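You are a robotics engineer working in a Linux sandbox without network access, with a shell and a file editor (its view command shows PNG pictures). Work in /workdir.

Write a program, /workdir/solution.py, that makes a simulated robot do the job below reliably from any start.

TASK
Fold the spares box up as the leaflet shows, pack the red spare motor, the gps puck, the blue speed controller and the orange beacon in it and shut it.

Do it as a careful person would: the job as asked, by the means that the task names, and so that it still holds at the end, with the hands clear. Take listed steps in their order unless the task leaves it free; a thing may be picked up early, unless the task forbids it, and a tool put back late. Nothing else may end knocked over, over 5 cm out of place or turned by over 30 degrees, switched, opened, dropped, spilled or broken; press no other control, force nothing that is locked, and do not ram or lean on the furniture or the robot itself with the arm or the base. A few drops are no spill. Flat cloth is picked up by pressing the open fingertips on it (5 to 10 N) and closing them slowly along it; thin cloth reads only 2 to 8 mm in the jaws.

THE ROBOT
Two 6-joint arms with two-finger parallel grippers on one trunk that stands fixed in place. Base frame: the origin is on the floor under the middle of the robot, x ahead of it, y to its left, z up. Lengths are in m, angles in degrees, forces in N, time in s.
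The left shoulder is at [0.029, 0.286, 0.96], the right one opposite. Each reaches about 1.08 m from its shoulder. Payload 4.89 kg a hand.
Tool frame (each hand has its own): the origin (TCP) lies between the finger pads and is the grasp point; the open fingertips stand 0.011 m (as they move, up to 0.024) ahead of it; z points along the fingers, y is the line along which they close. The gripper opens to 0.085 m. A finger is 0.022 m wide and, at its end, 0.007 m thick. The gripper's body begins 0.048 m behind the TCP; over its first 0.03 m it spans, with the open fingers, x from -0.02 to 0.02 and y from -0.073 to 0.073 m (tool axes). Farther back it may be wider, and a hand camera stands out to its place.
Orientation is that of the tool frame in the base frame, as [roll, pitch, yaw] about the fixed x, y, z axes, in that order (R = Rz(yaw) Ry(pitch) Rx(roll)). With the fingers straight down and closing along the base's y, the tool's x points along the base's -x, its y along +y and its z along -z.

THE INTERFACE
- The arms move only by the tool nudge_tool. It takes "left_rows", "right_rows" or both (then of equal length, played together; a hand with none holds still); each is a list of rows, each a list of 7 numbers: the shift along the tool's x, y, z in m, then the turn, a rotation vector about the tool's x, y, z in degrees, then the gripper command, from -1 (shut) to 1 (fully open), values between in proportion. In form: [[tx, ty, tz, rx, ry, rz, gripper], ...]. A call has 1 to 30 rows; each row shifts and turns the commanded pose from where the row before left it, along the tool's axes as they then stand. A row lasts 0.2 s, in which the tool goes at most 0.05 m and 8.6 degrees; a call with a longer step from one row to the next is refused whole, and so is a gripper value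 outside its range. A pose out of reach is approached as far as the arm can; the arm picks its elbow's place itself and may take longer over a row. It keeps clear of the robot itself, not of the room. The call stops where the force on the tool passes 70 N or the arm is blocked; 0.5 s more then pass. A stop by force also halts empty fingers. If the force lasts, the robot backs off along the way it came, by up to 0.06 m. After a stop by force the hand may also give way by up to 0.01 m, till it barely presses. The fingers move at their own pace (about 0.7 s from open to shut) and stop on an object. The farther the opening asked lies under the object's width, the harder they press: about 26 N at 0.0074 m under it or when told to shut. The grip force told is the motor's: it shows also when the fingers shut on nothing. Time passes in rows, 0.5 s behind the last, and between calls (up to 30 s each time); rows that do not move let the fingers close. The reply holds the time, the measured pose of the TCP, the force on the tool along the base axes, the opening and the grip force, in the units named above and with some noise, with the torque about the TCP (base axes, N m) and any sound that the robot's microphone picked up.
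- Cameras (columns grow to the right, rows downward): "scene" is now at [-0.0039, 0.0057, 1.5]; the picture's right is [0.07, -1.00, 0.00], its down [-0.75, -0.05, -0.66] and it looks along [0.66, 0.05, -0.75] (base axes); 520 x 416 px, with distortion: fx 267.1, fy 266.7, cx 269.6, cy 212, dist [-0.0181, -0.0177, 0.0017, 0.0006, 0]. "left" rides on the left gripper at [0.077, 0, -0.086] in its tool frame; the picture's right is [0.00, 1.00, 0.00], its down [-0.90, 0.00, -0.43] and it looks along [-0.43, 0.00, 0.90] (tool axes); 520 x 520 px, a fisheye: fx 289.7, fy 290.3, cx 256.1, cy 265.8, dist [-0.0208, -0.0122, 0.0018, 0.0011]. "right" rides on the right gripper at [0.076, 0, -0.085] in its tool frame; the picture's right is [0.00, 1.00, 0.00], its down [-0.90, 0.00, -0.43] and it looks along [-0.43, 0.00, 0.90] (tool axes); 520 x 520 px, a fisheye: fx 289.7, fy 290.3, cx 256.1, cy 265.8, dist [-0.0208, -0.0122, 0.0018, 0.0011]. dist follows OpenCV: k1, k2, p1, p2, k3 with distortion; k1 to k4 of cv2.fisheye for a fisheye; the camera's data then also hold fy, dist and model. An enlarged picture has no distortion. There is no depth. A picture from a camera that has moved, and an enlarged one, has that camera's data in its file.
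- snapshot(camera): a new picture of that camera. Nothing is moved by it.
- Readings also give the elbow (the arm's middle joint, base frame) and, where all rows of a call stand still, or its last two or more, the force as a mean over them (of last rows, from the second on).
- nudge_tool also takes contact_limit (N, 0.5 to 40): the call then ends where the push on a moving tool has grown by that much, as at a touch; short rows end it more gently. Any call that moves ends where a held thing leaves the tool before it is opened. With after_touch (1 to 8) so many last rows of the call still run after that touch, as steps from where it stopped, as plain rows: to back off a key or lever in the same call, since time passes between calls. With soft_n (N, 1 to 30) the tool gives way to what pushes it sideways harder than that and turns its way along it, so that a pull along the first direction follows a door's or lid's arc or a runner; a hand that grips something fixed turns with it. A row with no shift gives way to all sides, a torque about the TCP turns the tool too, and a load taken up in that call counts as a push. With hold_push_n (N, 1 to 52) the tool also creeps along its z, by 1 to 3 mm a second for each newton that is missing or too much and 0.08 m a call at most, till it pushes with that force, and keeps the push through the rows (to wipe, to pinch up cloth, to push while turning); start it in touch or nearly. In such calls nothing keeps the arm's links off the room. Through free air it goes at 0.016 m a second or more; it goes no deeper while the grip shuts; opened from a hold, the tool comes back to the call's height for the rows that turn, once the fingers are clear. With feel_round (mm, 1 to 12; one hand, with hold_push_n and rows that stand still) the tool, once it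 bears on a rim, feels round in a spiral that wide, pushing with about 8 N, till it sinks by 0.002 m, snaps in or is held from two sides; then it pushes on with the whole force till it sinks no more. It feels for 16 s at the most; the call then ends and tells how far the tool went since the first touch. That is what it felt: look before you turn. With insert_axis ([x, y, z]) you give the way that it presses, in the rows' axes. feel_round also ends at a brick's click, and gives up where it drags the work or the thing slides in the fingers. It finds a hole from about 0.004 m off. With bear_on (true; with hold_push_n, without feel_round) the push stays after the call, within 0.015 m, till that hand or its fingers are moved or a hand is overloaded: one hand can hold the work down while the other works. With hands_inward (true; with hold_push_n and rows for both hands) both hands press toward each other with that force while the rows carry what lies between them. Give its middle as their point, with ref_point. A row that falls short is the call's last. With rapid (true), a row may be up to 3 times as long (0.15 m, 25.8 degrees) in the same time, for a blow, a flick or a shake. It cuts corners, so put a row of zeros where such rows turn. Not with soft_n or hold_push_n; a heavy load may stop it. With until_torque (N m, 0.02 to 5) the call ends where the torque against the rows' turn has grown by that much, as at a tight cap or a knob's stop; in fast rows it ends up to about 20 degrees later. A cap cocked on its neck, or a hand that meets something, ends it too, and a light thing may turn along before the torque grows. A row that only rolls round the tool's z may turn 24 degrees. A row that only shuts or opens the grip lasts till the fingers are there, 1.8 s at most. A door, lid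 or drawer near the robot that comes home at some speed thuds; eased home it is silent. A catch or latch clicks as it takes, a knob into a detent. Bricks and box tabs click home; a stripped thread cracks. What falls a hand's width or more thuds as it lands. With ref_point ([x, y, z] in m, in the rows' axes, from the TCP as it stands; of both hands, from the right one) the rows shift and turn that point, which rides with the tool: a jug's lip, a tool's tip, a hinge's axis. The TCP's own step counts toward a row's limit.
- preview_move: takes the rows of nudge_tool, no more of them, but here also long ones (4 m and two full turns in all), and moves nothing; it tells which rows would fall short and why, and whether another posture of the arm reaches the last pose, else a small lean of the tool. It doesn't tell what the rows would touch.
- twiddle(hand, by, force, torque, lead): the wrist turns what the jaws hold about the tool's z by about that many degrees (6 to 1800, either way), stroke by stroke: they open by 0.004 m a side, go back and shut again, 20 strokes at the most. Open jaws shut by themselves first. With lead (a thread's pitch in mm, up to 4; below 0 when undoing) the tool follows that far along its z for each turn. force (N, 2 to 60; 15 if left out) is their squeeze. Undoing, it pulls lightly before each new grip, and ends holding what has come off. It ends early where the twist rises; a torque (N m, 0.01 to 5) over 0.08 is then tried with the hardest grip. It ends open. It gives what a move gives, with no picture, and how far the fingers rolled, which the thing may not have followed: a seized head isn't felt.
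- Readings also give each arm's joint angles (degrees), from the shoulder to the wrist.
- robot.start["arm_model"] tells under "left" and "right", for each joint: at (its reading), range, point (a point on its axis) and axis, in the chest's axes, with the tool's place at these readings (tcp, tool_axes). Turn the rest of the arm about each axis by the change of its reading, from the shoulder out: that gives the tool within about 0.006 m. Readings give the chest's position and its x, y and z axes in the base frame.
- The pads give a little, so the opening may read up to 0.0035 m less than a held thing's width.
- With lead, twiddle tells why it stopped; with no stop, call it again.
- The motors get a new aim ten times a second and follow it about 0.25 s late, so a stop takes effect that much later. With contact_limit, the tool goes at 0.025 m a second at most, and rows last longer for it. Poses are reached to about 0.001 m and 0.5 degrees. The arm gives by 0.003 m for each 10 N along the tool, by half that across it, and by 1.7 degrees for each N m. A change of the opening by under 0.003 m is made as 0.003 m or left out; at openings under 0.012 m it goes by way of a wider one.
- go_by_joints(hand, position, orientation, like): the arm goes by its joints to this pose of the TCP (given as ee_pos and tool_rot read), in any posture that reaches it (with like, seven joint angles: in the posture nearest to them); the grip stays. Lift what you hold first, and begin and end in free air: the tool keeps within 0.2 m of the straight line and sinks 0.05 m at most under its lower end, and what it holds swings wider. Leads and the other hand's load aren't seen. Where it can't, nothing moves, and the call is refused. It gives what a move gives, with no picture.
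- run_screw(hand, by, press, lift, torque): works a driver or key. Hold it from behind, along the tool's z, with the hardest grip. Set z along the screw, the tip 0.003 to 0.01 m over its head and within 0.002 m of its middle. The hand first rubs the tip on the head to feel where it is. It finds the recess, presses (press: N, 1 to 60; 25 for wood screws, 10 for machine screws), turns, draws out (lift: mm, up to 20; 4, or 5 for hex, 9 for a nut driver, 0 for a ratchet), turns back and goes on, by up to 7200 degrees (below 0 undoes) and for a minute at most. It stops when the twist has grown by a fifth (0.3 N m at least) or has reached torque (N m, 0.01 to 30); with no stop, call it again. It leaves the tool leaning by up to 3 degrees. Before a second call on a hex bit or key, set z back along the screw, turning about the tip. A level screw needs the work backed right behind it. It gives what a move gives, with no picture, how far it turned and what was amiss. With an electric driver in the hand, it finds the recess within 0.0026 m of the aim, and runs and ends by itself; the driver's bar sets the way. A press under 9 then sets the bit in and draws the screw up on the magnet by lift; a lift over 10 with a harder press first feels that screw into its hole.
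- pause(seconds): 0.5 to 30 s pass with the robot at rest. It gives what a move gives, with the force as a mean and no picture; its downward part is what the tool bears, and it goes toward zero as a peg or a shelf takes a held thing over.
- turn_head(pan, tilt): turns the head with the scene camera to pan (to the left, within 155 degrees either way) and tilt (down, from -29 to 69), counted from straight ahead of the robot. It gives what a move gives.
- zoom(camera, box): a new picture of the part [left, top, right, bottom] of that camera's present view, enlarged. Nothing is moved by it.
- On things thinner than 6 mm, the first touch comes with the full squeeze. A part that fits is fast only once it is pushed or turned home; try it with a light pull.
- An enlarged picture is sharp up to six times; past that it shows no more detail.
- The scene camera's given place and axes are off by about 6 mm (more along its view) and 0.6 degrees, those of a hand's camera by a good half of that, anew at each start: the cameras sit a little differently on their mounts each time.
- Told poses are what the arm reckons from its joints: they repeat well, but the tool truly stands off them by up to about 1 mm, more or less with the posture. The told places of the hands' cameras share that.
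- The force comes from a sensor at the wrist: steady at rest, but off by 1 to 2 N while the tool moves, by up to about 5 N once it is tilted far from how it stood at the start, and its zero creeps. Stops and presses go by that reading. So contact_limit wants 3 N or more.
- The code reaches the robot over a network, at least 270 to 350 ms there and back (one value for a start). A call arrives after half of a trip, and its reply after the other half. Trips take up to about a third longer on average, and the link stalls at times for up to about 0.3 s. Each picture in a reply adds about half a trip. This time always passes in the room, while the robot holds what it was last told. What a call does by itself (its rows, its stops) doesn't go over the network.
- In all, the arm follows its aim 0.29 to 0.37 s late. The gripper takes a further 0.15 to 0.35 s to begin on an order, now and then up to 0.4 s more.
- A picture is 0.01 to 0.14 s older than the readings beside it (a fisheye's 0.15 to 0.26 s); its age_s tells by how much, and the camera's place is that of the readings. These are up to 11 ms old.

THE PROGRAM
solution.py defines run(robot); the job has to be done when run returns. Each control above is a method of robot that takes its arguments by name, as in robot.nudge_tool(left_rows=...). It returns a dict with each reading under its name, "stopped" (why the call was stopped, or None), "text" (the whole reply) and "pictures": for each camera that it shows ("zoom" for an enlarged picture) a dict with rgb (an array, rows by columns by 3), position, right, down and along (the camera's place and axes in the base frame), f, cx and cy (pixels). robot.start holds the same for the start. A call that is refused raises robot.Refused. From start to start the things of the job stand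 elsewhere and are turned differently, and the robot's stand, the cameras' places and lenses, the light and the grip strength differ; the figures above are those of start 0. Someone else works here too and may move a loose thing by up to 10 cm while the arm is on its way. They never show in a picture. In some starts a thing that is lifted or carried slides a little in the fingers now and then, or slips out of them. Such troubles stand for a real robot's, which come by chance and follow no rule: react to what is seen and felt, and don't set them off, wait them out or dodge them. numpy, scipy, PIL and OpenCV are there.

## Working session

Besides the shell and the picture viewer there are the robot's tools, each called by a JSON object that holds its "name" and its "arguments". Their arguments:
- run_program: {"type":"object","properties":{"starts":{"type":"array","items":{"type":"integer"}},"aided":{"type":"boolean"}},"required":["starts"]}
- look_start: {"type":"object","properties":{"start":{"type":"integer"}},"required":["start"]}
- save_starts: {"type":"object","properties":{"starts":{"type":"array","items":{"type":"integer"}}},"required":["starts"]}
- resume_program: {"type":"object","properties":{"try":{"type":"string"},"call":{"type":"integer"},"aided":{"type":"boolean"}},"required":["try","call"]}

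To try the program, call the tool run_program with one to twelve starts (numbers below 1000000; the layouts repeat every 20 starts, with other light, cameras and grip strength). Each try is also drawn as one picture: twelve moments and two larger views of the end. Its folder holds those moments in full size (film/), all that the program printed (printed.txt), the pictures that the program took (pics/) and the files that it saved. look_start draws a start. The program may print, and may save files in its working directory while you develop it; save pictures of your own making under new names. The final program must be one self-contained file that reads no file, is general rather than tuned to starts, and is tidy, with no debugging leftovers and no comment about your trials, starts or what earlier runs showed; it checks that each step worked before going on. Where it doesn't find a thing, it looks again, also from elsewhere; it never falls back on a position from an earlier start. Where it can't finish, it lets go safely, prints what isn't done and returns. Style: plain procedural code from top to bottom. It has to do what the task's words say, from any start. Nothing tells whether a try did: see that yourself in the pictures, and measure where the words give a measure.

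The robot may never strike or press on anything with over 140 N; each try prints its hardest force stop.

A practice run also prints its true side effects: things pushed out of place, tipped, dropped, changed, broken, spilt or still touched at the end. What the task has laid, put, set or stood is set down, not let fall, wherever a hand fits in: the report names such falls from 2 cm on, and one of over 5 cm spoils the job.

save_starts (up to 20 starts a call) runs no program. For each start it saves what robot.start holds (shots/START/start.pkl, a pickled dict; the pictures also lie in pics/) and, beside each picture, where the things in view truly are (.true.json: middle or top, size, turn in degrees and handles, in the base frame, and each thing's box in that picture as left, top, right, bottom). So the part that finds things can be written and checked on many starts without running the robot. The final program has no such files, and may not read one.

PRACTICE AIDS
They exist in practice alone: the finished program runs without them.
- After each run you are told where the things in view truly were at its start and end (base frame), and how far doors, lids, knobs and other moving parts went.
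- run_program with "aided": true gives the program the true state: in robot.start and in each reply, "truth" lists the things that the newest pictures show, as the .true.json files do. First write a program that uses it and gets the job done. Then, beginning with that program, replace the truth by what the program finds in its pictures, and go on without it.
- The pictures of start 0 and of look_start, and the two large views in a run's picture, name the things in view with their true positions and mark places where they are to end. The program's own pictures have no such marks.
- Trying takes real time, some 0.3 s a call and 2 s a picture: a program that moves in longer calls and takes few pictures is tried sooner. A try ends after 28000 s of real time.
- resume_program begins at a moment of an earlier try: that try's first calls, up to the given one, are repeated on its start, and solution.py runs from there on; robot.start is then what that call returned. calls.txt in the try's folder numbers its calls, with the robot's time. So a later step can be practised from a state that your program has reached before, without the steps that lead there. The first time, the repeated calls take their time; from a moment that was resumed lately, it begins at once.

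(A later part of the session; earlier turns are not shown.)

{"name": "run_program", "arguments": {"starts": [310,312,313,314,315,316,317,318,319,330], "aided": true}}

```text
start 310: the program ran to its end; ended at 852 s after 373 calls; force stops 0; side effects: none; picture: runs/058_start310/film.png
truly, at the start (base frame, m): spares box middle [0.6, 0.118, 0.741], turned -166.0 degrees; red spare motor middle [0.47, -0.177, 0.751], turned 29.0 degrees; spares box inside top [0.6, 0.117, 0.743], turned -166.0 degrees; gps puck middle [0.548, -0.283, 0.749], turned 141.0 degrees; blue speed controller middle [0.792, 0.065, 0.748], turned 31.0 degrees; orange beacon middle [0.722, 0.331, 0.749], turned -89.0 degrees; spares box inner wall middle [0.562, 0.27, 0.741], turned to 0.0 degrees (shut 90.0, open 0.0); spares box wall top middle [0.568, 0.244, 0.741], turned to -0.0 degrees (shut 90.0, open 0.0); spares box front wall middle [0.575, 0.216, 0.741], turned to -0.0 degrees (shut 90.0, open 0.0); spares box left front ear middle [0.687, 0.246, 0.741], turned to -0.0 degrees (shut 90.0, open 0.0); spares box lid flap middle [0.67, -0.162, 0.741], turned to 0.0 degrees (shut 90.0, open 0.0); spares box left side middle [0.712, 0.146, 0.741], turned to 0.0 degrees (shut 90.0, open 0.0); spares box right front ear middle [0.462, 0.189, 0.741], turned to -0.0 degrees (shut 90.0, open 0.0); spares box lid middle [0.647, -0.073, 0.741], turned to 0.0 degrees (shut 90.0, open 0.0); spares box right lid wing middle [0.546, -0.102, 0.741], turned to 0.0 degrees (shut 90.0, open 0.0); spares box right side middle [0.487, 0.09, 0.741], turned to 0.0 degrees (shut 90.0, open 0.0)
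truly, at the end (base frame, m): spares box middle [0.578, 0.094, 0.741], turned 179.0 degrees; spares box inside top [0.578, 0.092, 0.743], turned 179.0 degrees; spares box wall top middle [0.578, 0.167, 0.791], turned to 87.3 degrees (shut 90.0, open 0.0); spares box front wall middle [0.578, 0.17, 0.766], turned to 89.4 degrees (shut 90.0, open 0.0); spares box inner wall middle [0.578, 0.163, 0.767], turned to 91.9 degrees (shut 90.0, open 0.0); spares box lid flap middle [0.578, 0.159, 0.768], turned to 86.4 degrees (shut 90.0, open 0.0); spares box right side middle [0.486, 0.095, 0.766], turned to 89.4 degrees (shut 90.0, open 0.0); spares box right lid wing middle [0.494, 0.09, 0.771], turned to 100.1 degrees (shut 90.0, open 0.0); spares box lid middle [0.577, 0.087, 0.789], turned to 93.3 degrees (shut 90.0, open 0.0); orange push-on propeller middle [0.607, 0.675, 0.761], turned 0.0 degrees; green push-on propeller middle [0.657, 0.675, 0.761], turned 0.0 degrees; spares box left side middle [0.669, 0.092, 0.766], turned to 89.4 degrees (shut 90.0, open 0.0)
truly, parts that move: spares box inner wall turns from 90 (shut) to 0 (open) degrees: 0 at the start, 0 to 107.8 on the way, 91.9 at the end; spares box wall top turns from 90 (shut) to 0 (open) degrees: -0 at the start, -0 to 98.5 on the way, 87.3 at the end; spares box front wall turns from 90 (shut) to 0 (open) degrees: -0 at the start, -0.1 to 90.9 on the way, 89.4 at the end; spares box left front ear turns from 90 (shut) to 0 (open) degrees: -0 at the start, -26 to 150.6 on the way, 89.6 at the end; spares box lid flap turns from 90 (shut) to 0 (open) degrees: 0 at the start, 0 to 97.2 on the way, 86.4 at the end; spares box left side turns from 90 (shut) to 0 (open) degrees: 0 at the start, 0 to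 145.5 on the way, 89.4 at the end; spares box right front ear turns from 90 (shut) to 0 (open) degrees: -0 at the start, -27.9 to 151.5 on the way, 89.6 at the end; spares box lid turns from 90 (shut) to 0 (open) degrees: 0 at the start, -0.1 to 93.3 on the way, 93.3 at the end
end t 851.8

start 312: the program ran to its end; ended at 802 s after 366 calls; force stops 0; side effects: none; picture: runs/058_start312/film.png
truly, at the start (base frame, m): spares box middle [0.529, 0.009, 0.741], turned 151.0 degrees; red spare motor middle [0.711, -0.118, 0.751], turned -83.0 degrees; spares box inside top [0.528, 0.008, 0.743], turned 151.0 degrees; gps puck middle [0.68, -0.202, 0.749], turned 151.0 degrees; blue speed controller middle [0.635, 0.275, 0.748], turned -95.0 degrees; orange beacon middle [0.721, 0.15, 0.749], turned -177.0 degrees; spares box left lid wing middle [0.522, -0.217, 0.741], turned to 0.0 degrees (shut 90.0, open 0.0); spares box left back ear middle [0.58, -0.136, 0.741], turned to 0.0 degrees (shut 90.0, open 0.0); box leaflet middle [0.878, -0.114, 0.873], turned -87.0 degrees; gps mast middle [0.827, 0.617, 0.79], turned 90.0 degrees; spares box inner wall middle [0.606, 0.145, 0.741], turned to -0.0 degrees (shut 90.0, open 0.0); gold thumb nut middle [0.762, 0.615, 0.759], turned 90.0 degrees; spares box left side middle [0.63, -0.048, 0.741], turned to 0.0 degrees (shut 90.0, open 0.0); spares box lid middle [0.432, -0.163, 0.741], turned to -0.0 degrees (shut 90.0, open 0.0); spares box wall top middle [0.592, 0.122, 0.741], turned to -0.0 degrees (shut 90.0, open 0.0); spares box lid flap middle [0.387, -0.242, 0.741], turned to 0.0 degrees (shut 90.0, open 0.0)
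truly, at the end (base frame, m): spares box middle [0.52, 0.057, 0.741], turned 179.0 degrees; spares box wall top middle [0.521, 0.131, 0.791], turned to 86.7 degrees (shut 90.0, open 0.0); spares box front wall middle [0.522, 0.134, 0.766], turned to 89.4 degrees (shut 90.0, open 0.0); spares box inner wall middle [0.521, 0.127, 0.767], turned to 92.4 degrees (shut 90.0, open 0.0); spares box lid flap middle [0.521, 0.122, 0.769], turned to 86.5 degrees (shut 90.0, open 0.0); orange push-on propeller middle [0.557, 0.675, 0.761], turned 0.0 degrees; green push-on propeller middle [0.607, 0.675, 0.761], turned 0.0 degrees; spares box right side middle [0.428, 0.06, 0.766], turned to 89.3 degrees (shut 90.0, open 0.0); spares box lid middle [0.519, 0.05, 0.79], turned to 93.1 degrees (shut 90.0, open 0.0); spares box right lid wing middle [0.436, 0.055, 0.771], turned to 100.1 degrees (shut 90.0, open 0.0); green push-on propeller middle [0.657, 0.675, 0.761], turned 0.0 degrees; spares box left side middle [0.611, 0.055, 0.766], turned to 89.3 degrees (shut 90.0, open 0.0); gold thumb nut middle [0.762, 0.615, 0.759], turned 90.0 degrees
truly, parts that move: spares box left lid wing turns from 90 (shut) to 0 (open) degrees: 0 at the start, 0 to 168.9 on the way, 99.8 at the end; spares box left back ear turns from 90 (shut) to 0 (open) degrees: 0 at the start, -24.1 to 150.2 on the way, 89.4 at the end; spares box inner wall turns from 90 (shut) to 0 (open) degrees: -0 at the start, -0 to 108.2 on the way, 92.4 at the end; spares box left side turns from 90 (shut) to 0 (open) degrees: 0 at the start, 0 to 144.8 on the way, 89.3 at the end; spares box lid turns from 90 (shut) to 0 (open) degrees: -0 at the start, -0.1 to 93.1 on the way, 93.1 at the end; spares box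 wall top turns from 90 (shut) to 0 (open) degrees: -0 at the start, -0 to 98.4 on the way, 86.7 at the end; spares box lid flap turns from 90 (shut) to 0 (open) degrees: 0 at the start, 0 to 95.2 on the way, 86.5 at the end; spares box right front ear turns from 90 (shut) to 0 (open) degrees: -0 at the start, -28.7 to 150.6 on the way, 89.6 at the end
end t 801.5

start 313: the program ran to its end; ended at 872 s after 402 calls; force stops 0; side effects: none; picture: runs/058_start313/film.png
truly, at the start (base frame, m): spares box middle [0.471, -0.061, 0.741], turned 152.0 degrees; red spare motor middle [0.615, -0.274, 0.751], turned 179.0 degrees; spares box inside top [0.47, -0.062, 0.743], turned 152.0 degrees; gps puck middle [0.662, -0.348, 0.749], turned -4.0 degrees; blue speed controller middle [0.458, 0.191, 0.748], turned -98.0 degrees; orange beacon middle [0.543, 0.186, 0.749], turned 132.0 degrees; spares box left lid wing middle [0.472, -0.287, 0.741], turned to 0.0 degrees (shut 90.0, open 0.0); spares box inner wall middle [0.544, 0.078, 0.741], turned to -0.0 degrees (shut 90.0, open 0.0); spares box left back ear middle [0.527, -0.204, 0.741], turned to 0.0 degrees (shut 90.0, open 0.0); spares box wall top middle [0.531, 0.054, 0.741], turned to -0.0 degrees (shut 90.0, open 0.0); spares box front wall middle [0.518, 0.029, 0.741], turned to -0.0 degrees (shut 90.0, open 0.0); box leaflet middle [0.812, -0.006, 0.873], turned -79.0 degrees; spares box lid middle [0.379, -0.236, 0.741], turned to -0.0 degrees (shut 90.0, open 0.0); spares box lid flap middle [0.337, -0.317, 0.741], turned to 0.0 degrees (shut 90.0, open 0.0); gps mast middle [0.777, 0.517, 0.79], turned 90.0 degrees; spares box right front ear middle [0.416, 0.084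, 0.741], turned to -0.0 degrees (shut 90.0, open 0.0)
truly, at the end (base frame, m): spares box middle [0.505, 0.037, 0.741], turned 180.0 degrees; spares box inside top [0.505, 0.035, 0.743], turned 180.0 degrees; orange push-on propeller middle [0.507, 0.575, 0.761], turned 0.0 degrees; green push-on propeller middle [0.557, 0.575, 0.761], turned 0.0 degrees; green push-on propeller middle [0.607, 0.575, 0.761], turned 0.0 degrees; spares box wall top middle [0.506, 0.111, 0.791], turned to 88.0 degrees (shut 90.0, open 0.0); orange push-on propeller middle [0.657, 0.575, 0.761], turned 0.0 degrees; propeller board middle [0.647, 0.575, 0.754], turned -90.0 degrees; spares box right front ear middle [0.443, 0.111, 0.766], turned to 89.6 degrees (shut 90.0, open 0.0); gold thumb nut middle [0.712, 0.515, 0.759], turned 90.0 degrees; spares box front wall middle [0.506, 0.114, 0.766], turned to 89.4 degrees (shut 90.0, open 0.0); spares box inner wall middle [0.506, 0.107, 0.767], turned to 91.1 degrees (shut 90.0, open 0.0); spares box lid flap middle [0.506, 0.102, 0.769], turned to 86.5 degrees (shut 90.0, open 0.0); gps mast middle [0.777, 0.517, 0.79], turned 90.0 degrees; gold thumb nut middle [0.712, 0.573, 0.759], turned 90.0 degrees; spares box lid middle [0.505, 0.03, 0.79], turned to 93.2 degrees (shut 90.0, open 0.0)
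truly, parts that move: spares box left lid wing turns from 90 (shut) to 0 (open) degrees: 0 at the start, 0 to 170.5 on the way, 100.8 at the end; spares box inner wall turns from 90 (shut) to 0 (open) degrees: -0 at the start, -0 to 108.7 on the way, 91.1 at the end; spares box left back ear turns from 90 (shut) to 0 (open) degrees: 0 at the start, -27.9 to 149.6 on the way, 89.4 at the end; spares box wall top turns from 90 (shut) to 0 (open) degrees: -0 at the start, -0.2 to 98.8 on the way, 88 at the end; spares box front wall turns from 90 (shut) to 0 (open) degrees: -0 at the start, -0.2 to 90.7 on the way, 89.4 at the end; spares box lid turns from 90 (shut) to 0 (open) degrees: -0 at the start, -0.1 to 93.2 on the way, 93.2 at the end; spares box lid flap turns from 90 (shut) to 0 (open) degrees: 0 at the start, 0 to 98.9 on the way, 86.5 at the end; spares box right front ear turns from 90 (shut) to 0 (open) degrees: -0 at the start, -28.2 to 150.6 on the way, 89.6 at the end
end t 872.2

start 314: the program ran to its end; ended at 806 s after 374 calls; force stops 0; side effects: none; picture: runs/058_start314/film.png
truly, at the start (base frame, m): spares box middle [0.47, 0.108, 0.741], turned -164.0 degrees; red spare motor middle [0.415, -0.203, 0.751], turned -156.0 degrees; spares box inside top [0.47, 0.106, 0.743], turned -164.0 degrees; gps puck middle [0.704, -0.019, 0.749], turned -48.0 degrees; blue speed controller middle [0.432, 0.338, 0.748], turned -117.0 degrees; orange beacon middle [0.587, 0.343, 0.749], turned 146.0 degrees; spares box left front ear middle [0.554, 0.238, 0.741], turned to -0.0 degrees (shut 90.0, open 0.0); spares box inner wall middle [0.428, 0.259, 0.741], turned to -0.0 degrees (shut 90.0, open 0.0); spares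 box wall top middle [0.435, 0.232, 0.741], turned to -0.0 degrees (shut 90.0, open 0.0); spares box front wall middle [0.442, 0.205, 0.741], turned to -0.0 degrees (shut 90.0, open 0.0); spares box left side middle [0.582, 0.139, 0.741], turned to 0.0 degrees (shut 90.0, open 0.0); spares box lid middle [0.523, -0.082, 0.741], turned to 0.0 degrees (shut 90.0, open 0.0); spares box lid flap middle [0.548, -0.17, 0.741], turned to 0.0 degrees (shut 90.0, open 0.0); spares box left lid wing middle [0.626, -0.057, 0.741], turned to 0.0 degrees (shut 90.0, open 0.0); spares box right lid wing middle [0.422, -0.114, 0.741], turned to 0.0 degrees (shut 90.0, open 0.0); spares box back wall middle [0.497, 0.01, 0.741], turned to -0.0 degrees (shut 90.0, open 0.0)
truly, at the end (base frame, m): spares box middle [0.504, 0.068, 0.741], turned -179.0 degrees; spares box inside top [0.504, 0.067, 0.743], turned -179.0 degrees; spares box wall top middle [0.503, 0.142, 0.791], turned to 87.5 degrees (shut 90.0, open 0.0); spares box front wall middle [0.503, 0.145, 0.766], turned to 89.4 degrees (shut 90.0, open 0.0); spares box inner wall middle [0.503, 0.138, 0.767], turned to 91.7 degrees (shut 90.0, open 0.0); spares box lid flap middle [0.503, 0.134, 0.768], turned to 86.2 degrees (shut 90.0, open 0.0); spares box lid middle [0.504, 0.061, 0.789], turned to 93.5 degrees (shut 90.0, open 0.0); spares box right side middle [0.413, 0.067, 0.766], turned to 89.7 degrees (shut 90.0, open 0.0); orange push-on propeller middle [0.507, 0.725, 0.761], turned 0.0 degrees; spares box right lid wing middle [0.421, 0.063, 0.771], turned to 101.0 degrees (shut 90.0, open 0.0); green push-on propeller middle [0.557, 0.725, 0.761], turned 0.0 degrees; spares box left side middle [0.596, 0.07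, 0.766], turned to 89.7 degrees (shut 90.0, open 0.0); green push-on propeller middle [0.607, 0.725, 0.761], turned 0.0 degrees
truly, parts that move: spares box left front ear turns from 90 (shut) to 0 (open) degrees: -0 at the start, -27.9 to 147.5 on the way, 89.6 at the end; spares box inner wall turns from 90 (shut) to 0 (open) degrees: -0 at the start, -0 to 109 on the way, 91.7 at the end; spares box wall top turns from 90 (shut) to 0 (open) degrees: -0 at the start, -0 to 98.7 on the way, 87.5 at the end; spares box front wall turns from 90 (shut) to 0 (open) degrees: -0 at the start, -0.2 to 90.9 on the way, 89.4 at the end; spares box left side turns from 90 (shut) to 0 (open) degrees: 0 at the start, 0 to 146.5 on the way, 89.7 at the end; spares box lid turns from 90 (shut) to 0 (open) degrees: 0 at the start, -0.1 to 93.5 on the way, 93.5 at the end; spares box lid flap turns from 90 (shut) to 0 (open) degrees: 0 at the start, 0 to 99 on the way, 86.2 at the end; spares box left lid wing turns from 90 (shut) to 0 (open) degrees: 0 at the start, 0 to 170.5 on the way, 100.8 at the end
end t 805.8

start 315: the program ran to its end; ended at 874 s after 397 calls; force stops 0; side effects: none; picture: runs/058_start315/film.png
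truly, at the start (base frame, m): spares box middle [0.502, -0.008, 0.741], turned 151.0 degrees; red spare motor middle [0.713, -0.204, 0.751], turned 39.0 degrees; spares box inside top [0.501, -0.009, 0.743], turned 151.0 degrees; gps puck middle [0.638, -0.186, 0.749], turned -41.0 degrees; blue speed controller middle [0.683, 0.219, 0.748], turned -36.0 degrees; orange beacon middle [0.708, 0.128, 0.749], turned 16.0 degrees; spares box inner wall middle [0.577, 0.13, 0.741], turned to 0.0 degrees (shut 90.0, open 0.0); spares box left lid wing middle [0.498, -0.234, 0.741], turned to 0.0 degrees (shut 90.0, open 0.0); spares box wall top middle [0.564, 0.106, 0.741], turned to -0.0 degrees (shut 90.0, open 0.0); spares box left back ear middle [0.555, -0.152, 0.741], turned to 0.0 degrees (shut 90.0, open 0.0); spares box right front ear middle [0.449, 0.138, 0.741], turned to -0.0 degrees (shut 90.0, open 0.0); spares box front wall middle [0.55, 0.081, 0.741], turned to -0.0 degrees (shut 90.0, open 0.0); spares box lid middle [0.407, -0.181, 0.741], turned to 0.0 degrees (shut 90.0, open 0.0); spares box back wall middle [0.453, -0.096, 0.741], turned to -0.0 degrees (shut 90.0, open 0.0); spares box lid flap middle [0.363, -0.261, 0.741], turned to 0.0 degrees (shut 90.0, open 0.0); spares box left side middle [0.604, -0.063, 0.741], turned to 0.0 degrees (shut 90.0, open 0.0)
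truly, at the end (base frame, m): spares box middle [0.506, 0.034, 0.741], turned -180.0 degrees; orange push-on propeller middle [0.507, 0.575, 0.761], turned 0.0 degrees; green push-on propeller middle [0.557, 0.575, 0.761], turned 0.0 degrees; green push-on propeller middle [0.607, 0.575, 0.761], turned 0.0 degrees; orange push-on propeller middle [0.657, 0.575, 0.761], turned 0.0 degrees; spares box wall top middle [0.506, 0.108, 0.791], turned to 87.6 degrees (shut 90.0, open 0.0); propeller board middle [0.647, 0.575, 0.754], turned -90.0 degrees; gold thumb nut middle [0.712, 0.515, 0.759], turned 90.0 degrees; spares box front wall middle [0.506, 0.111, 0.766], turned to 89.4 degrees (shut 90.0, open 0.0); spares box inner wall middle [0.506, 0.104, 0.767], turned to 91.5 degrees (shut 90.0, open 0.0); spares box lid flap middle [0.506, 0.1, 0.769], turned to 86.8 degrees (shut 90.0, open 0.0); gps mast middle [0.777, 0.517, 0.79], turned 90.0 degrees; gold thumb nut middle [0.712, 0.573, 0.759], turned 90.0 degrees; spares box lid middle [0.506, 0.027, 0.79], turned to 92.9 degrees (shut 90.0, open 0.0); spares box back wall middle [0.507, -0.043, 0.766], turned to 87.5 degrees (shut 90.0, open 0.0); spares box right lid wing middle [0.423, 0.03, 0.772], turned to 100.9 degrees (shut 90.0, open 0.0)
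truly, parts that move: spares box inner wall turns from 90 (shut) to 0 (open) degrees: 0 at the start, 0 to 109.2 on the way, 91.5 at the end; spares box left lid wing turns from 90 (shut) to 0 (open) degrees: 0 at the start, 0 to 168.5 on the way, 99.8 at the end; spares box wall top turns from 90 (shut) to 0 (open) degrees: -0 at the start, -0 to 98.5 on the way, 87.6 at the end; spares box left back ear turns from 90 (shut) to 0 (open) degrees: 0 at the start, -25 to 150.8 on the way, 89.4 at the end; spares box right front ear turns from 90 (shut) to 0 (open) degrees: -0 at the start, -26.4 to 150.2 on the way, 89.6 at the end; spares box front wall turns from 90 (shut) to 0 (open) degrees: -0 at the start, -0.2 to 90.2 on the way, 89.4 at the end; spares box lid turns from 90 (shut) to 0 (open) degrees: 0 at the start, -0.1 to 92.9 on the way, 92.9 at the end; spares box back wall turns from 90 (shut) to 0 (open) degrees: -0 at the start, -0.7 to 90.5 on the way, 87.5 at the end
[354] While packing: the grip missed the orange beacon.
end t 873.9

start 316: the program ran to its end; ended at 784 s after 352 calls; force stops 0; side effects: none; picture: runs/058_start316/film.png
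truly, at the start (base frame, m): spares box middle [0.478, -0.025, 0.741], turned -171.0 degrees; red spare motor middle [0.671, -0.268, 0.751], turned -15.0 degrees; spares box inside top [0.479, -0.027, 0.743], turned -171.0 degrees; gps puck middle [0.781, -0.37, 0.749], turned -140.0 degrees; blue speed controller middle [0.699, 0.09, 0.748], turned -141.0 degrees; orange beacon middle [0.695, -0.042, 0.749], turned 178.0 degrees; spares box lid flap middle [0.526, -0.31, 0.741], turned to 0.0 degrees (shut 90.0, open 0.0); spares box left front ear middle [0.576, 0.095, 0.741], turned to -0.0 degrees (shut 90.0, open 0.0); spares box left lid wing middle [0.615, -0.205, 0.741], turned to 0.0 degrees (shut 90.0, open 0.0); spares box lid middle [0.511, -0.22, 0.741], turned to 0.0 degrees (shut 90.0, open 0.0); spares box right lid wing middle [0.407, -0.24, 0.741], turned to 0.0 degrees (shut 90.0, open 0.0); box leaflet middle [0.861, -0.036, 0.873], turned -87.0 degrees; spares box left side middle [0.593, -0.006, 0.741], turned to 0.0 degrees (shut 90.0, open 0.0); spares box inner wall middle [0.453, 0.129, 0.741], turned to -0.0 degrees (shut 90.0, open 0.0); spares box wall top middle [0.457, 0.102, 0.741], turned to -0.0 degrees (shut 90.0, open 0.0); spares box front wall middle [0.462, 0.075, 0.741], turned to -0.0 degrees (shut 90.0, open 0.0)
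truly, at the end (base frame, m): spares box middle [0.506, 0.033, 0.741], turned 179.0 degrees; orange push-on propeller middle [0.507, 0.575, 0.761], turned 0.0 degrees; green push-on propeller middle [0.557, 0.575, 0.761], turned 0.0 degrees; green push-on propeller middle [0.607, 0.575, 0.761], turned 0.0 degrees; orange push-on propeller middle [0.657, 0.575, 0.761], turned 0.0 degrees; spares box wall top middle [0.507, 0.106, 0.791], turned to 87.7 degrees (shut 90.0, open 0.0); propeller board middle [0.647, 0.575, 0.754], turned -90.0 degrees; gold thumb nut middle [0.712, 0.515, 0.759], turned 90.0 degrees; spares box front wall middle [0.507, 0.11, 0.766], turned to 89.4 degrees (shut 90.0, open 0.0); spares box inner wall middle [0.507, 0.103, 0.767], turned to 91.4 degrees (shut 90.0, open 0.0); spares box lid flap middle [0.507, 0.098, 0.769], turned to 86.7 degrees (shut 90.0, open 0.0); gps mast middle [0.777, 0.517, 0.79], turned 90.0 degrees; gold thumb nut middle [0.712, 0.573, 0.759], turned 90.0 degrees; spares box back wall middle [0.506, -0.045, 0.766], turned to 87.5 degrees (shut 90.0, open 0.0); spares box lid middle [0.506, 0.026, 0.79], turned to 92.9 degrees (shut 90.0, open 0.0); spares box right side middle [0.415, 0.034, 0.766], turned to 89.6 degrees (shut 90.0, open 0.0)
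truly, parts that move: spares box lid flap turns from 90 (shut) to 0 (open) degrees: 0 at the start, 0 to 97.7 on the way, 86.7 at the end; spares box left front ear turns from 90 (shut) to 0 (open) degrees: -0 at the start, -25.9 to 151.4 on the way, 89.6 at the end; spares box left lid wing turns from 90 (shut) to 0 (open) degrees: 0 at the start, 0 to 168.6 on the way, 99.5 at the end; spares box lid turns from 90 (shut) to 0 (open) degrees: 0 at the start, -0.1 to 92.9 on the way, 92.9 at the end; spares box right lid wing turns from 90 (shut) to 0 (open) degrees: 0 at the start, 0 to 169 on the way, 99.9 at the end; spares box left side turns from 90 (shut) to 0 (open) degrees: 0 at the start, 0 to 145.5 on the way, 89.3 at the end; spares box inner wall turns from 90 (shut) to 0 (open) degrees: -0 at the start, -0 to 108.5 on the way, 91.4 at the end; spares box wall top turns from 90 (shut) to 0 (open) degrees: -0 at the start, -0.1 to 98.2 on the way, 87.7 at the end
end t 783.5

start 317: the program ran to its end; ended at 795 s after 356 calls; force stops 0; side effects: none; picture: runs/058_start317/film.png
truly, at the start (base frame, m): spares box middle [0.498, 0.089, 0.741], turned -166.0 degrees; red spare motor middle [0.705, -0.241, 0.751], turned 53.0 degrees; spares box inside top [0.499, 0.088, 0.743], turned -166.0 degrees; gps puck middle [0.762, -0.132, 0.749], turned -42.0 degrees; blue speed controller middle [0.546, 0.338, 0.748], turned 80.0 degrees; orange beacon middle [0.667, 0.279, 0.749], turned -153.0 degrees; spares box left front ear middle [0.586, 0.217, 0.741], turned to -0.0 degrees (shut 90.0, open 0.0); spares box lid flap middle [0.569, -0.191, 0.741], turned to 0.0 degrees (shut 90.0, open 0.0); spares box inner wall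 middle [0.46, 0.241, 0.741], turned to -0.0 degrees (shut 90.0, open 0.0); spares box wall top middle [0.467, 0.214, 0.741], turned to -0.0 degrees (shut 90.0, open 0.0); spares box front wall middle [0.474, 0.187, 0.741], turned to -0.0 degrees (shut 90.0, open 0.0); spares box lid middle [0.546, -0.102, 0.741], turned to 0.0 degrees (shut 90.0, open 0.0); spares box left side middle [0.611, 0.118, 0.741], turned to 0.0 degrees (shut 90.0, open 0.0); spares box left lid wing middle [0.65, -0.079, 0.741], turned to 0.0 degrees (shut 90.0, open 0.0); spares box right lid wing middle [0.445, -0.131, 0.741], turned to 0.0 degrees (shut 90.0, open 0.0); spares box right front ear middle [0.361, 0.16, 0.741], turned to -0.0 degrees (shut 90.0, open 0.0)
truly, at the end (base frame, m): spares box middle [0.523, 0.065, 0.741], turned -180.0 degrees; spares box wall top middle [0.523, 0.138, 0.791], turned to 87.2 degrees (shut 90.0, open 0.0); spares box front wall middle [0.523, 0.141, 0.766], turned to 89.4 degrees (shut 90.0, open 0.0); spares box inner wall middle [0.523, 0.134, 0.767], turned to 91.9 degrees (shut 90.0, open 0.0); spares box lid flap middle [0.523, 0.13, 0.769], turned to 86.5 degrees (shut 90.0, open 0.0); spares box lid middle [0.523, 0.058, 0.79], turned to 93.2 degrees (shut 90.0, open 0.0); spares box right side middle [0.431, 0.064, 0.766], turned to 89.3 degrees (shut 90.0, open 0.0); spares box right lid wing middle [0.439, 0.06, 0.771], turned to 101.2 degrees (shut 90.0, open 0.0); orange push-on propeller middle [0.557, 0.725, 0.761], turned 0.0 degrees; green push-on propeller middle [0.607, 0.725, 0.761], turned 0.0 degrees; spares box left side middle [0.615, 0.065, 0.766], turned to 89.4 degrees (shut 90.0, open 0.0)
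truly, parts that move: spares box left front ear turns from 90 (shut) to 0 (open) degrees: -0 at the start, -27.9 to 150.4 on the way, 89.6 at the end; spares box lid flap turns from 90 (shut) to 0 (open) degrees: 0 at the start, 0 to 96.2 on the way, 86.5 at the end; spares box inner wall turns from 90 (shut) to 0 (open) degrees: -0 at the start, -0 to 109.4 on the way, 91.9 at the end; spares box wall top turns from 90 (shut) to 0 (open) degrees: -0 at the start, -0 to 98.8 on the way, 87.2 at the end; spares box front wall turns from 90 (shut) to 0 (open) degrees: -0 at the start, -0.1 to 90.8 on the way, 89.4 at the end; spares box lid turns from 90 (shut) to 0 (open) degrees: 0 at the start, -0.1 to 93.2 on the way, 93.2 at the end; spares box left side turns from 90 (shut) to 0 (open) degrees: 0 at the start, 0 to 146.5 on the way, 89.4 at the end; spares box left lid wing turns from 90 (shut) to 0 (open) degrees: 0 at the start, 0 to 170 on the way, 100.4 at the end
end t 794.6

start 318: the program ran to its end; ended at 899 s after 418 calls; force stops 0; side effects: none; picture: runs/058_start318/film.png
truly, at the start (base frame, m): spares box middle [0.47, -0.013, 0.741], turned 156.0 degrees; red spare motor middle [0.388, -0.366, 0.751], turned -54.0 degrees; spares box inside top [0.469, -0.014, 0.743], turned 156.0 degrees; gps puck middle [0.576, -0.315, 0.749], turned 17.0 degrees; blue speed controller middle [0.61, 0.181, 0.748], turned 76.0 degrees; orange beacon middle [0.388, 0.194, 0.749], turned -146.0 degrees; spares box inner wall middle [0.533, 0.131, 0.741], turned to -0.0 degrees (shut 90.0, open 0.0); spares box wall top middle [0.522, 0.106, 0.741], turned to -0.0 degrees (shut 90.0, open 0.0); spares box front wall middle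 [0.511, 0.08, 0.741], turned to -0.0 degrees (shut 90.0, open 0.0); spares box left front ear middle [0.617, 0.034, 0.741], turned to -0.0 degrees (shut 90.0, open 0.0); box leaflet middle [0.832, -0.084, 0.873], turned -77.0 degrees; spares box right front ear middle [0.405, 0.128, 0.741], turned to -0.0 degrees (shut 90.0, open 0.0); spares box left lid wing middle [0.485, -0.239, 0.741], turned to 0.0 degrees (shut 90.0, open 0.0); spares box left back ear middle [0.535, -0.152, 0.741], turned to 0.0 degrees (shut 90.0, open 0.0); spares box left side middle [0.576, -0.06, 0.741], turned to 0.0 degrees (shut 90.0, open 0.0); spares box right side middle [0.363, 0.035, 0.741], turned to 0.0 degrees (shut 90.0, open 0.0)
truly, at the end (base frame, m): spares box middle [0.506, 0.031, 0.741], turned 180.0 degrees; orange push-on propeller middle [0.507, 0.575, 0.761], turned 0.0 degrees; green push-on propeller middle [0.557, 0.575, 0.761], turned 0.0 degrees; green push-on propeller middle [0.607, 0.575, 0.761], turned 0.0 degrees; orange push-on propeller middle [0.657, 0.575, 0.761], turned 0.0 degrees; spares box wall top middle [0.507, 0.104, 0.791], turned to 87.1 degrees (shut 90.0, open 0.0); propeller board middle [0.647, 0.575, 0.754], turned -90.0 degrees; gold thumb nut middle [0.712, 0.515, 0.759], turned 90.0 degrees; spares box front wall middle [0.507, 0.107, 0.766], turned to 89.4 degrees (shut 90.0, open 0.0); spares box inner wall middle [0.507, 0.1, 0.767], turned to 92.0 degrees (shut 90.0, open 0.0); spares box lid flap middle [0.507, 0.096, 0.769], turned to 86.7 degrees (shut 90.0, open 0.0); gps mast middle [0.777, 0.517, 0.79], turned 90.0 degrees; gold thumb nut middle [0.712, 0.573, 0.759], turned 90.0 degrees; spares box back wall middle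 [0.506, -0.047, 0.766], turned to 87.5 degrees (shut 90.0, open 0.0); spares box lid middle [0.506, 0.023, 0.79], turned to 93.0 degrees (shut 90.0, open 0.0); nose camera middle [0.777, 0.579, 0.763], turned -90.0 degrees
truly, parts that move: spares box inner wall turns from 90 (shut) to 0 (open) degrees: -0 at the start, -0 to 108.5 on the way, 92 at the end; spares box wall top turns from 90 (shut) to 0 (open) degrees: -0 at the start, -0 to 99 on the way, 87.1 at the end; spares box front wall turns from 90 (shut) to 0 (open) degrees: -0 at the start, -0.2 to 90.7 on the way, 89.4 at the end; spares box left front ear turns from 90 (shut) to 0 (open) degrees: -0 at the start, -27.9 to 153.4 on the way, 89.6 at the end; spares box right front ear turns from 90 (shut) to 0 (open) degrees: -0 at the start, -28.9 to 148.4 on the way, 89.6 at the end; spares box left lid wing turns from 90 (shut) to 0 (open) degrees: 0 at the start, 0 to 170.5 on the way, 100.7 at the end; spares box left back ear turns from 90 (shut) to 0 (open) degrees: 0 at the start, -27.9 to 150.4 on the way, 89.4 at the end; spares box left side turns from 90 (shut) to 0 (open) degrees: 0 at the start, 0 to 146.6 on the way, 89.3 at the end
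[318] While packing: the red spare motor is not where it was seen.
end t 899.1

start 319: the program ran to its end; ended at 823 s after 369 calls; force stops 0; side effects: none; picture: runs/058_start319/film.png
truly, at the start (base frame, m): spares box middle [0.555, 0.049, 0.741], turned 159.0 degrees; red spare motor middle [0.76, -0.301, 0.751], turned 37.0 degrees; spares box inside top [0.554, 0.048, 0.743], turned 159.0 degrees; gps puck middle [0.498, -0.318, 0.749], turned 129.0 degrees; blue speed controller middle [0.767, 0.253, 0.748], turned -25.0 degrees; orange beacon middle [0.664, 0.276, 0.749], turned 19.0 degrees; spares box lid flap middle [0.45, -0.22, 0.741], turned to 0.0 degrees (shut 90.0, open 0.0); spares box right front ear middle [0.484, 0.187, 0.741], turned to -0.0 degrees (shut 90.0, open 0.0); spares box left lid wing middle [0.58, -0.176, 0.741], turned to 0.0 degrees (shut 90.0, open 0.0); spares box lid middle [0.483, -0.134, 0.741], turned to -0.0 degrees (shut 90.0, open 0.0); spares box wall top middle [0.602, 0.17, 0.741], turned to -0.0 degrees (shut 90.0, open 0.0); spares box inner wall middle [0.612, 0.195, 0.741], turned to -0.0 degrees (shut 90.0, open 0.0); spares box front wall middle [0.592, 0.144, 0.741], turned to -0.0 degrees (shut 90.0, open 0.0); spares box right side middle [0.447, 0.092, 0.741], turned to 0.0 degrees (shut 90.0, open 0.0); spares box left back ear middle [0.626, -0.087, 0.741], turned to 0.0 degrees (shut 90.0, open 0.0); spares box back wall middle [0.518, -0.045, 0.741], turned to -0.0 degrees (shut 90.0, open 0.0)
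truly, at the end (base frame, m): spares box middle [0.574, 0.059, 0.741], turned -180.0 degrees; spares box inside top [0.574, 0.057, 0.743], turned -180.0 degrees; spares box wall top middle [0.574, 0.132, 0.791], turned to 87.1 degrees (shut 90.0, open 0.0); spares box front wall middle [0.574, 0.136, 0.766], turned to 89.4 degrees (shut 90.0, open 0.0); spares box inner wall middle [0.574, 0.129, 0.767], turned to 92.0 degrees (shut 90.0, open 0.0); spares box lid flap middle [0.574, 0.124, 0.768], turned to 86.4 degrees (shut 90.0, open 0.0); orange push-on propeller middle [0.607, 0.675, 0.761], turned 0.0 degrees; spares box right side middle [0.482, 0.059, 0.766], turned to 89.7 degrees (shut 90.0, open 0.0); spares box right lid wing middle [0.491, 0.054, 0.771], turned to 101.5 degrees (shut 90.0, open 0.0); green push-on propeller middle [0.657, 0.675, 0.761], turned 0.0 degrees; spares box lid middle [0.574, 0.052, 0.789], turned to 93.3 degrees (shut 90.0, open 0.0)
truly, parts that move: spares box lid flap turns from 90 (shut) to 0 (open) degrees: 0 at the start, 0 to 95.8 on the way, 86.4 at the end; spares box right front ear turns from 90 (shut) to 0 (open) degrees: -0 at the start, -27.9 to 150.4 on the way, 89.6 at the end; spares box left lid wing turns from 90 (shut) to 0 (open) degrees: 0 at the start, 0 to 170.1 on the way, 100.6 at the end; spares box lid turns from 90 (shut) to 0 (open) degrees: -0 at the start, -0.1 to 93.3 on the way, 93.3 at the end; spares box wall top turns from 90 (shut) to 0 (open) degrees: -0 at the start, -0 to 99 on the way, 87.1 at the end; spares box inner wall turns from 90 (shut) to 0 (open) degrees: -0 at the start, -0 to 108.8 on the way, 92 at the end; spares box front wall turns from 90 (shut) to 0 (open) degrees: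 -0 at the start, -0.2 to 90.7 on the way, 89.4 at the end; spares box right side turns from 90 (shut) to 0 (open) degrees: 0 at the start, 0 to 146.6 on the way, 89.7 at the end
[326] While packing: the grip missed the orange beacon.
end t 823.1

start 330: the program ran to its end; ended at 814 s after 373 calls; force stops 0; side effects: none; picture: runs/058_start330/film.png
truly, at the start (base frame, m): spares box middle [0.6, 0.118, 0.741], turned -166.0 degrees; red spare motor middle [0.47, -0.177, 0.751], turned 29.0 degrees; spares box inside top [0.6, 0.117, 0.743], turned -166.0 degrees; gps puck middle [0.548, -0.283, 0.749], turned 141.0 degrees; blue speed controller middle [0.792, 0.065, 0.748], turned 31.0 degrees; orange beacon middle [0.722, 0.331, 0.749], turned -89.0 degrees; spares box wall top middle [0.568, 0.244, 0.741], turned to -0.0 degrees (shut 90.0, open 0.0); spares box right front ear middle [0.462, 0.189, 0.741], turned to -0.0 degrees (shut 90.0, open 0.0); spares box front wall middle [0.575, 0.216, 0.741], turned to -0.0 degrees (shut 90.0, open 0.0); spares box inner wall middle [0.562, 0.27, 0.741], turned to 0.0 degrees (shut 90.0, open 0.0); spares box right side middle [0.487, 0.09, 0.741], turned to 0.0 degrees (shut 90.0, open 0.0); spares box right lid wing middle [0.546, -0.102, 0.741], turned to 0.0 degrees (shut 90.0, open 0.0); spares box left front ear middle [0.687, 0.246, 0.741], turned to -0.0 degrees (shut 90.0, open 0.0); spares box lid flap middle [0.67, -0.162, 0.741], turned to 0.0 degrees (shut 90.0, open 0.0); spares box lid middle [0.647, -0.073, 0.741], turned to 0.0 degrees (shut 90.0, open 0.0); spares box right back ear middle [0.512, -0.008, 0.741], turned to 0.0 degrees (shut 90.0, open 0.0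)
truly, at the end (base frame, m): spares box middle [0.574, 0.099, 0.741], turned -179.0 degrees; spares box inside top [0.574, 0.097, 0.743], turned -179.0 degrees; spares box wall top middle [0.573, 0.172, 0.791], turned to 86.9 degrees (shut 90.0, open 0.0); spares box front wall middle [0.573, 0.175, 0.766], turned to 89.4 degrees (shut 90.0, open 0.0); spares box inner wall middle [0.573, 0.168, 0.767], turned to 92.2 degrees (shut 90.0, open 0.0); spares box lid flap middle [0.573, 0.164, 0.768], turned to 86.3 degrees (shut 90.0, open 0.0); spares box right side middle [0.482, 0.097, 0.766], turned to 89.7 degrees (shut 90.0, open 0.0); spares box right lid wing middle [0.49, 0.093, 0.771], turned to 100.6 degrees (shut 90.0, open 0.0); spares box lid middle [0.574, 0.092, 0.789], turned to 93.4 degrees (shut 90.0, open 0.0); orange push-on propeller middle [0.607, 0.675, 0.761], turned 0.0 degrees; green push-on propeller middle [0.657, 0.675, 0.761], turned 0.0 degrees; spares box left side middle [0.666, 0.1, 0.766], turned to 89.6 degrees (shut 90.0, open 0.0); spares box right back ear middle [0.511, 0.024, 0.766], turned to 89.4 degrees (shut 90.0, open 0.0)
truly, parts that move: spares box wall top turns from 90 (shut) to 0 (open) degrees: -0 at the start, -0 to 98.7 on the way, 86.9 at the end; spares box right front ear turns from 90 (shut) to 0 (open) degrees: -0 at the start, -28.1 to 149.4 on the way, 89.6 at the end; spares box front wall turns from 90 (shut) to 0 (open) degrees: -0 at the start, -0.2 to 90.6 on the way, 89.4 at the end; spares box inner wall turns from 90 (shut) to 0 (open) degrees: 0 at the start, 0 to 109 on the way, 92.2 at the end; spares box right side turns from 90 (shut) to 0 (open) degrees: 0 at the start, 0 to 146.8 on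 the way, 89.7 at the end; spares box right lid wing turns from 90 (shut) to 0 (open) degrees: 0 at the start, 0 to 170.3 on the way, 100.6 at the end; spares box left front ear turns from 90 (shut) to 0 (open) degrees: -0 at the start, -26.3 to 148.8 on the way, 89.6 at the end; spares box lid flap turns from 90 (shut) to 0 (open) degrees: 0 at the start, 0 to 97 on the way, 86.3 at the end
end t 814.1
```

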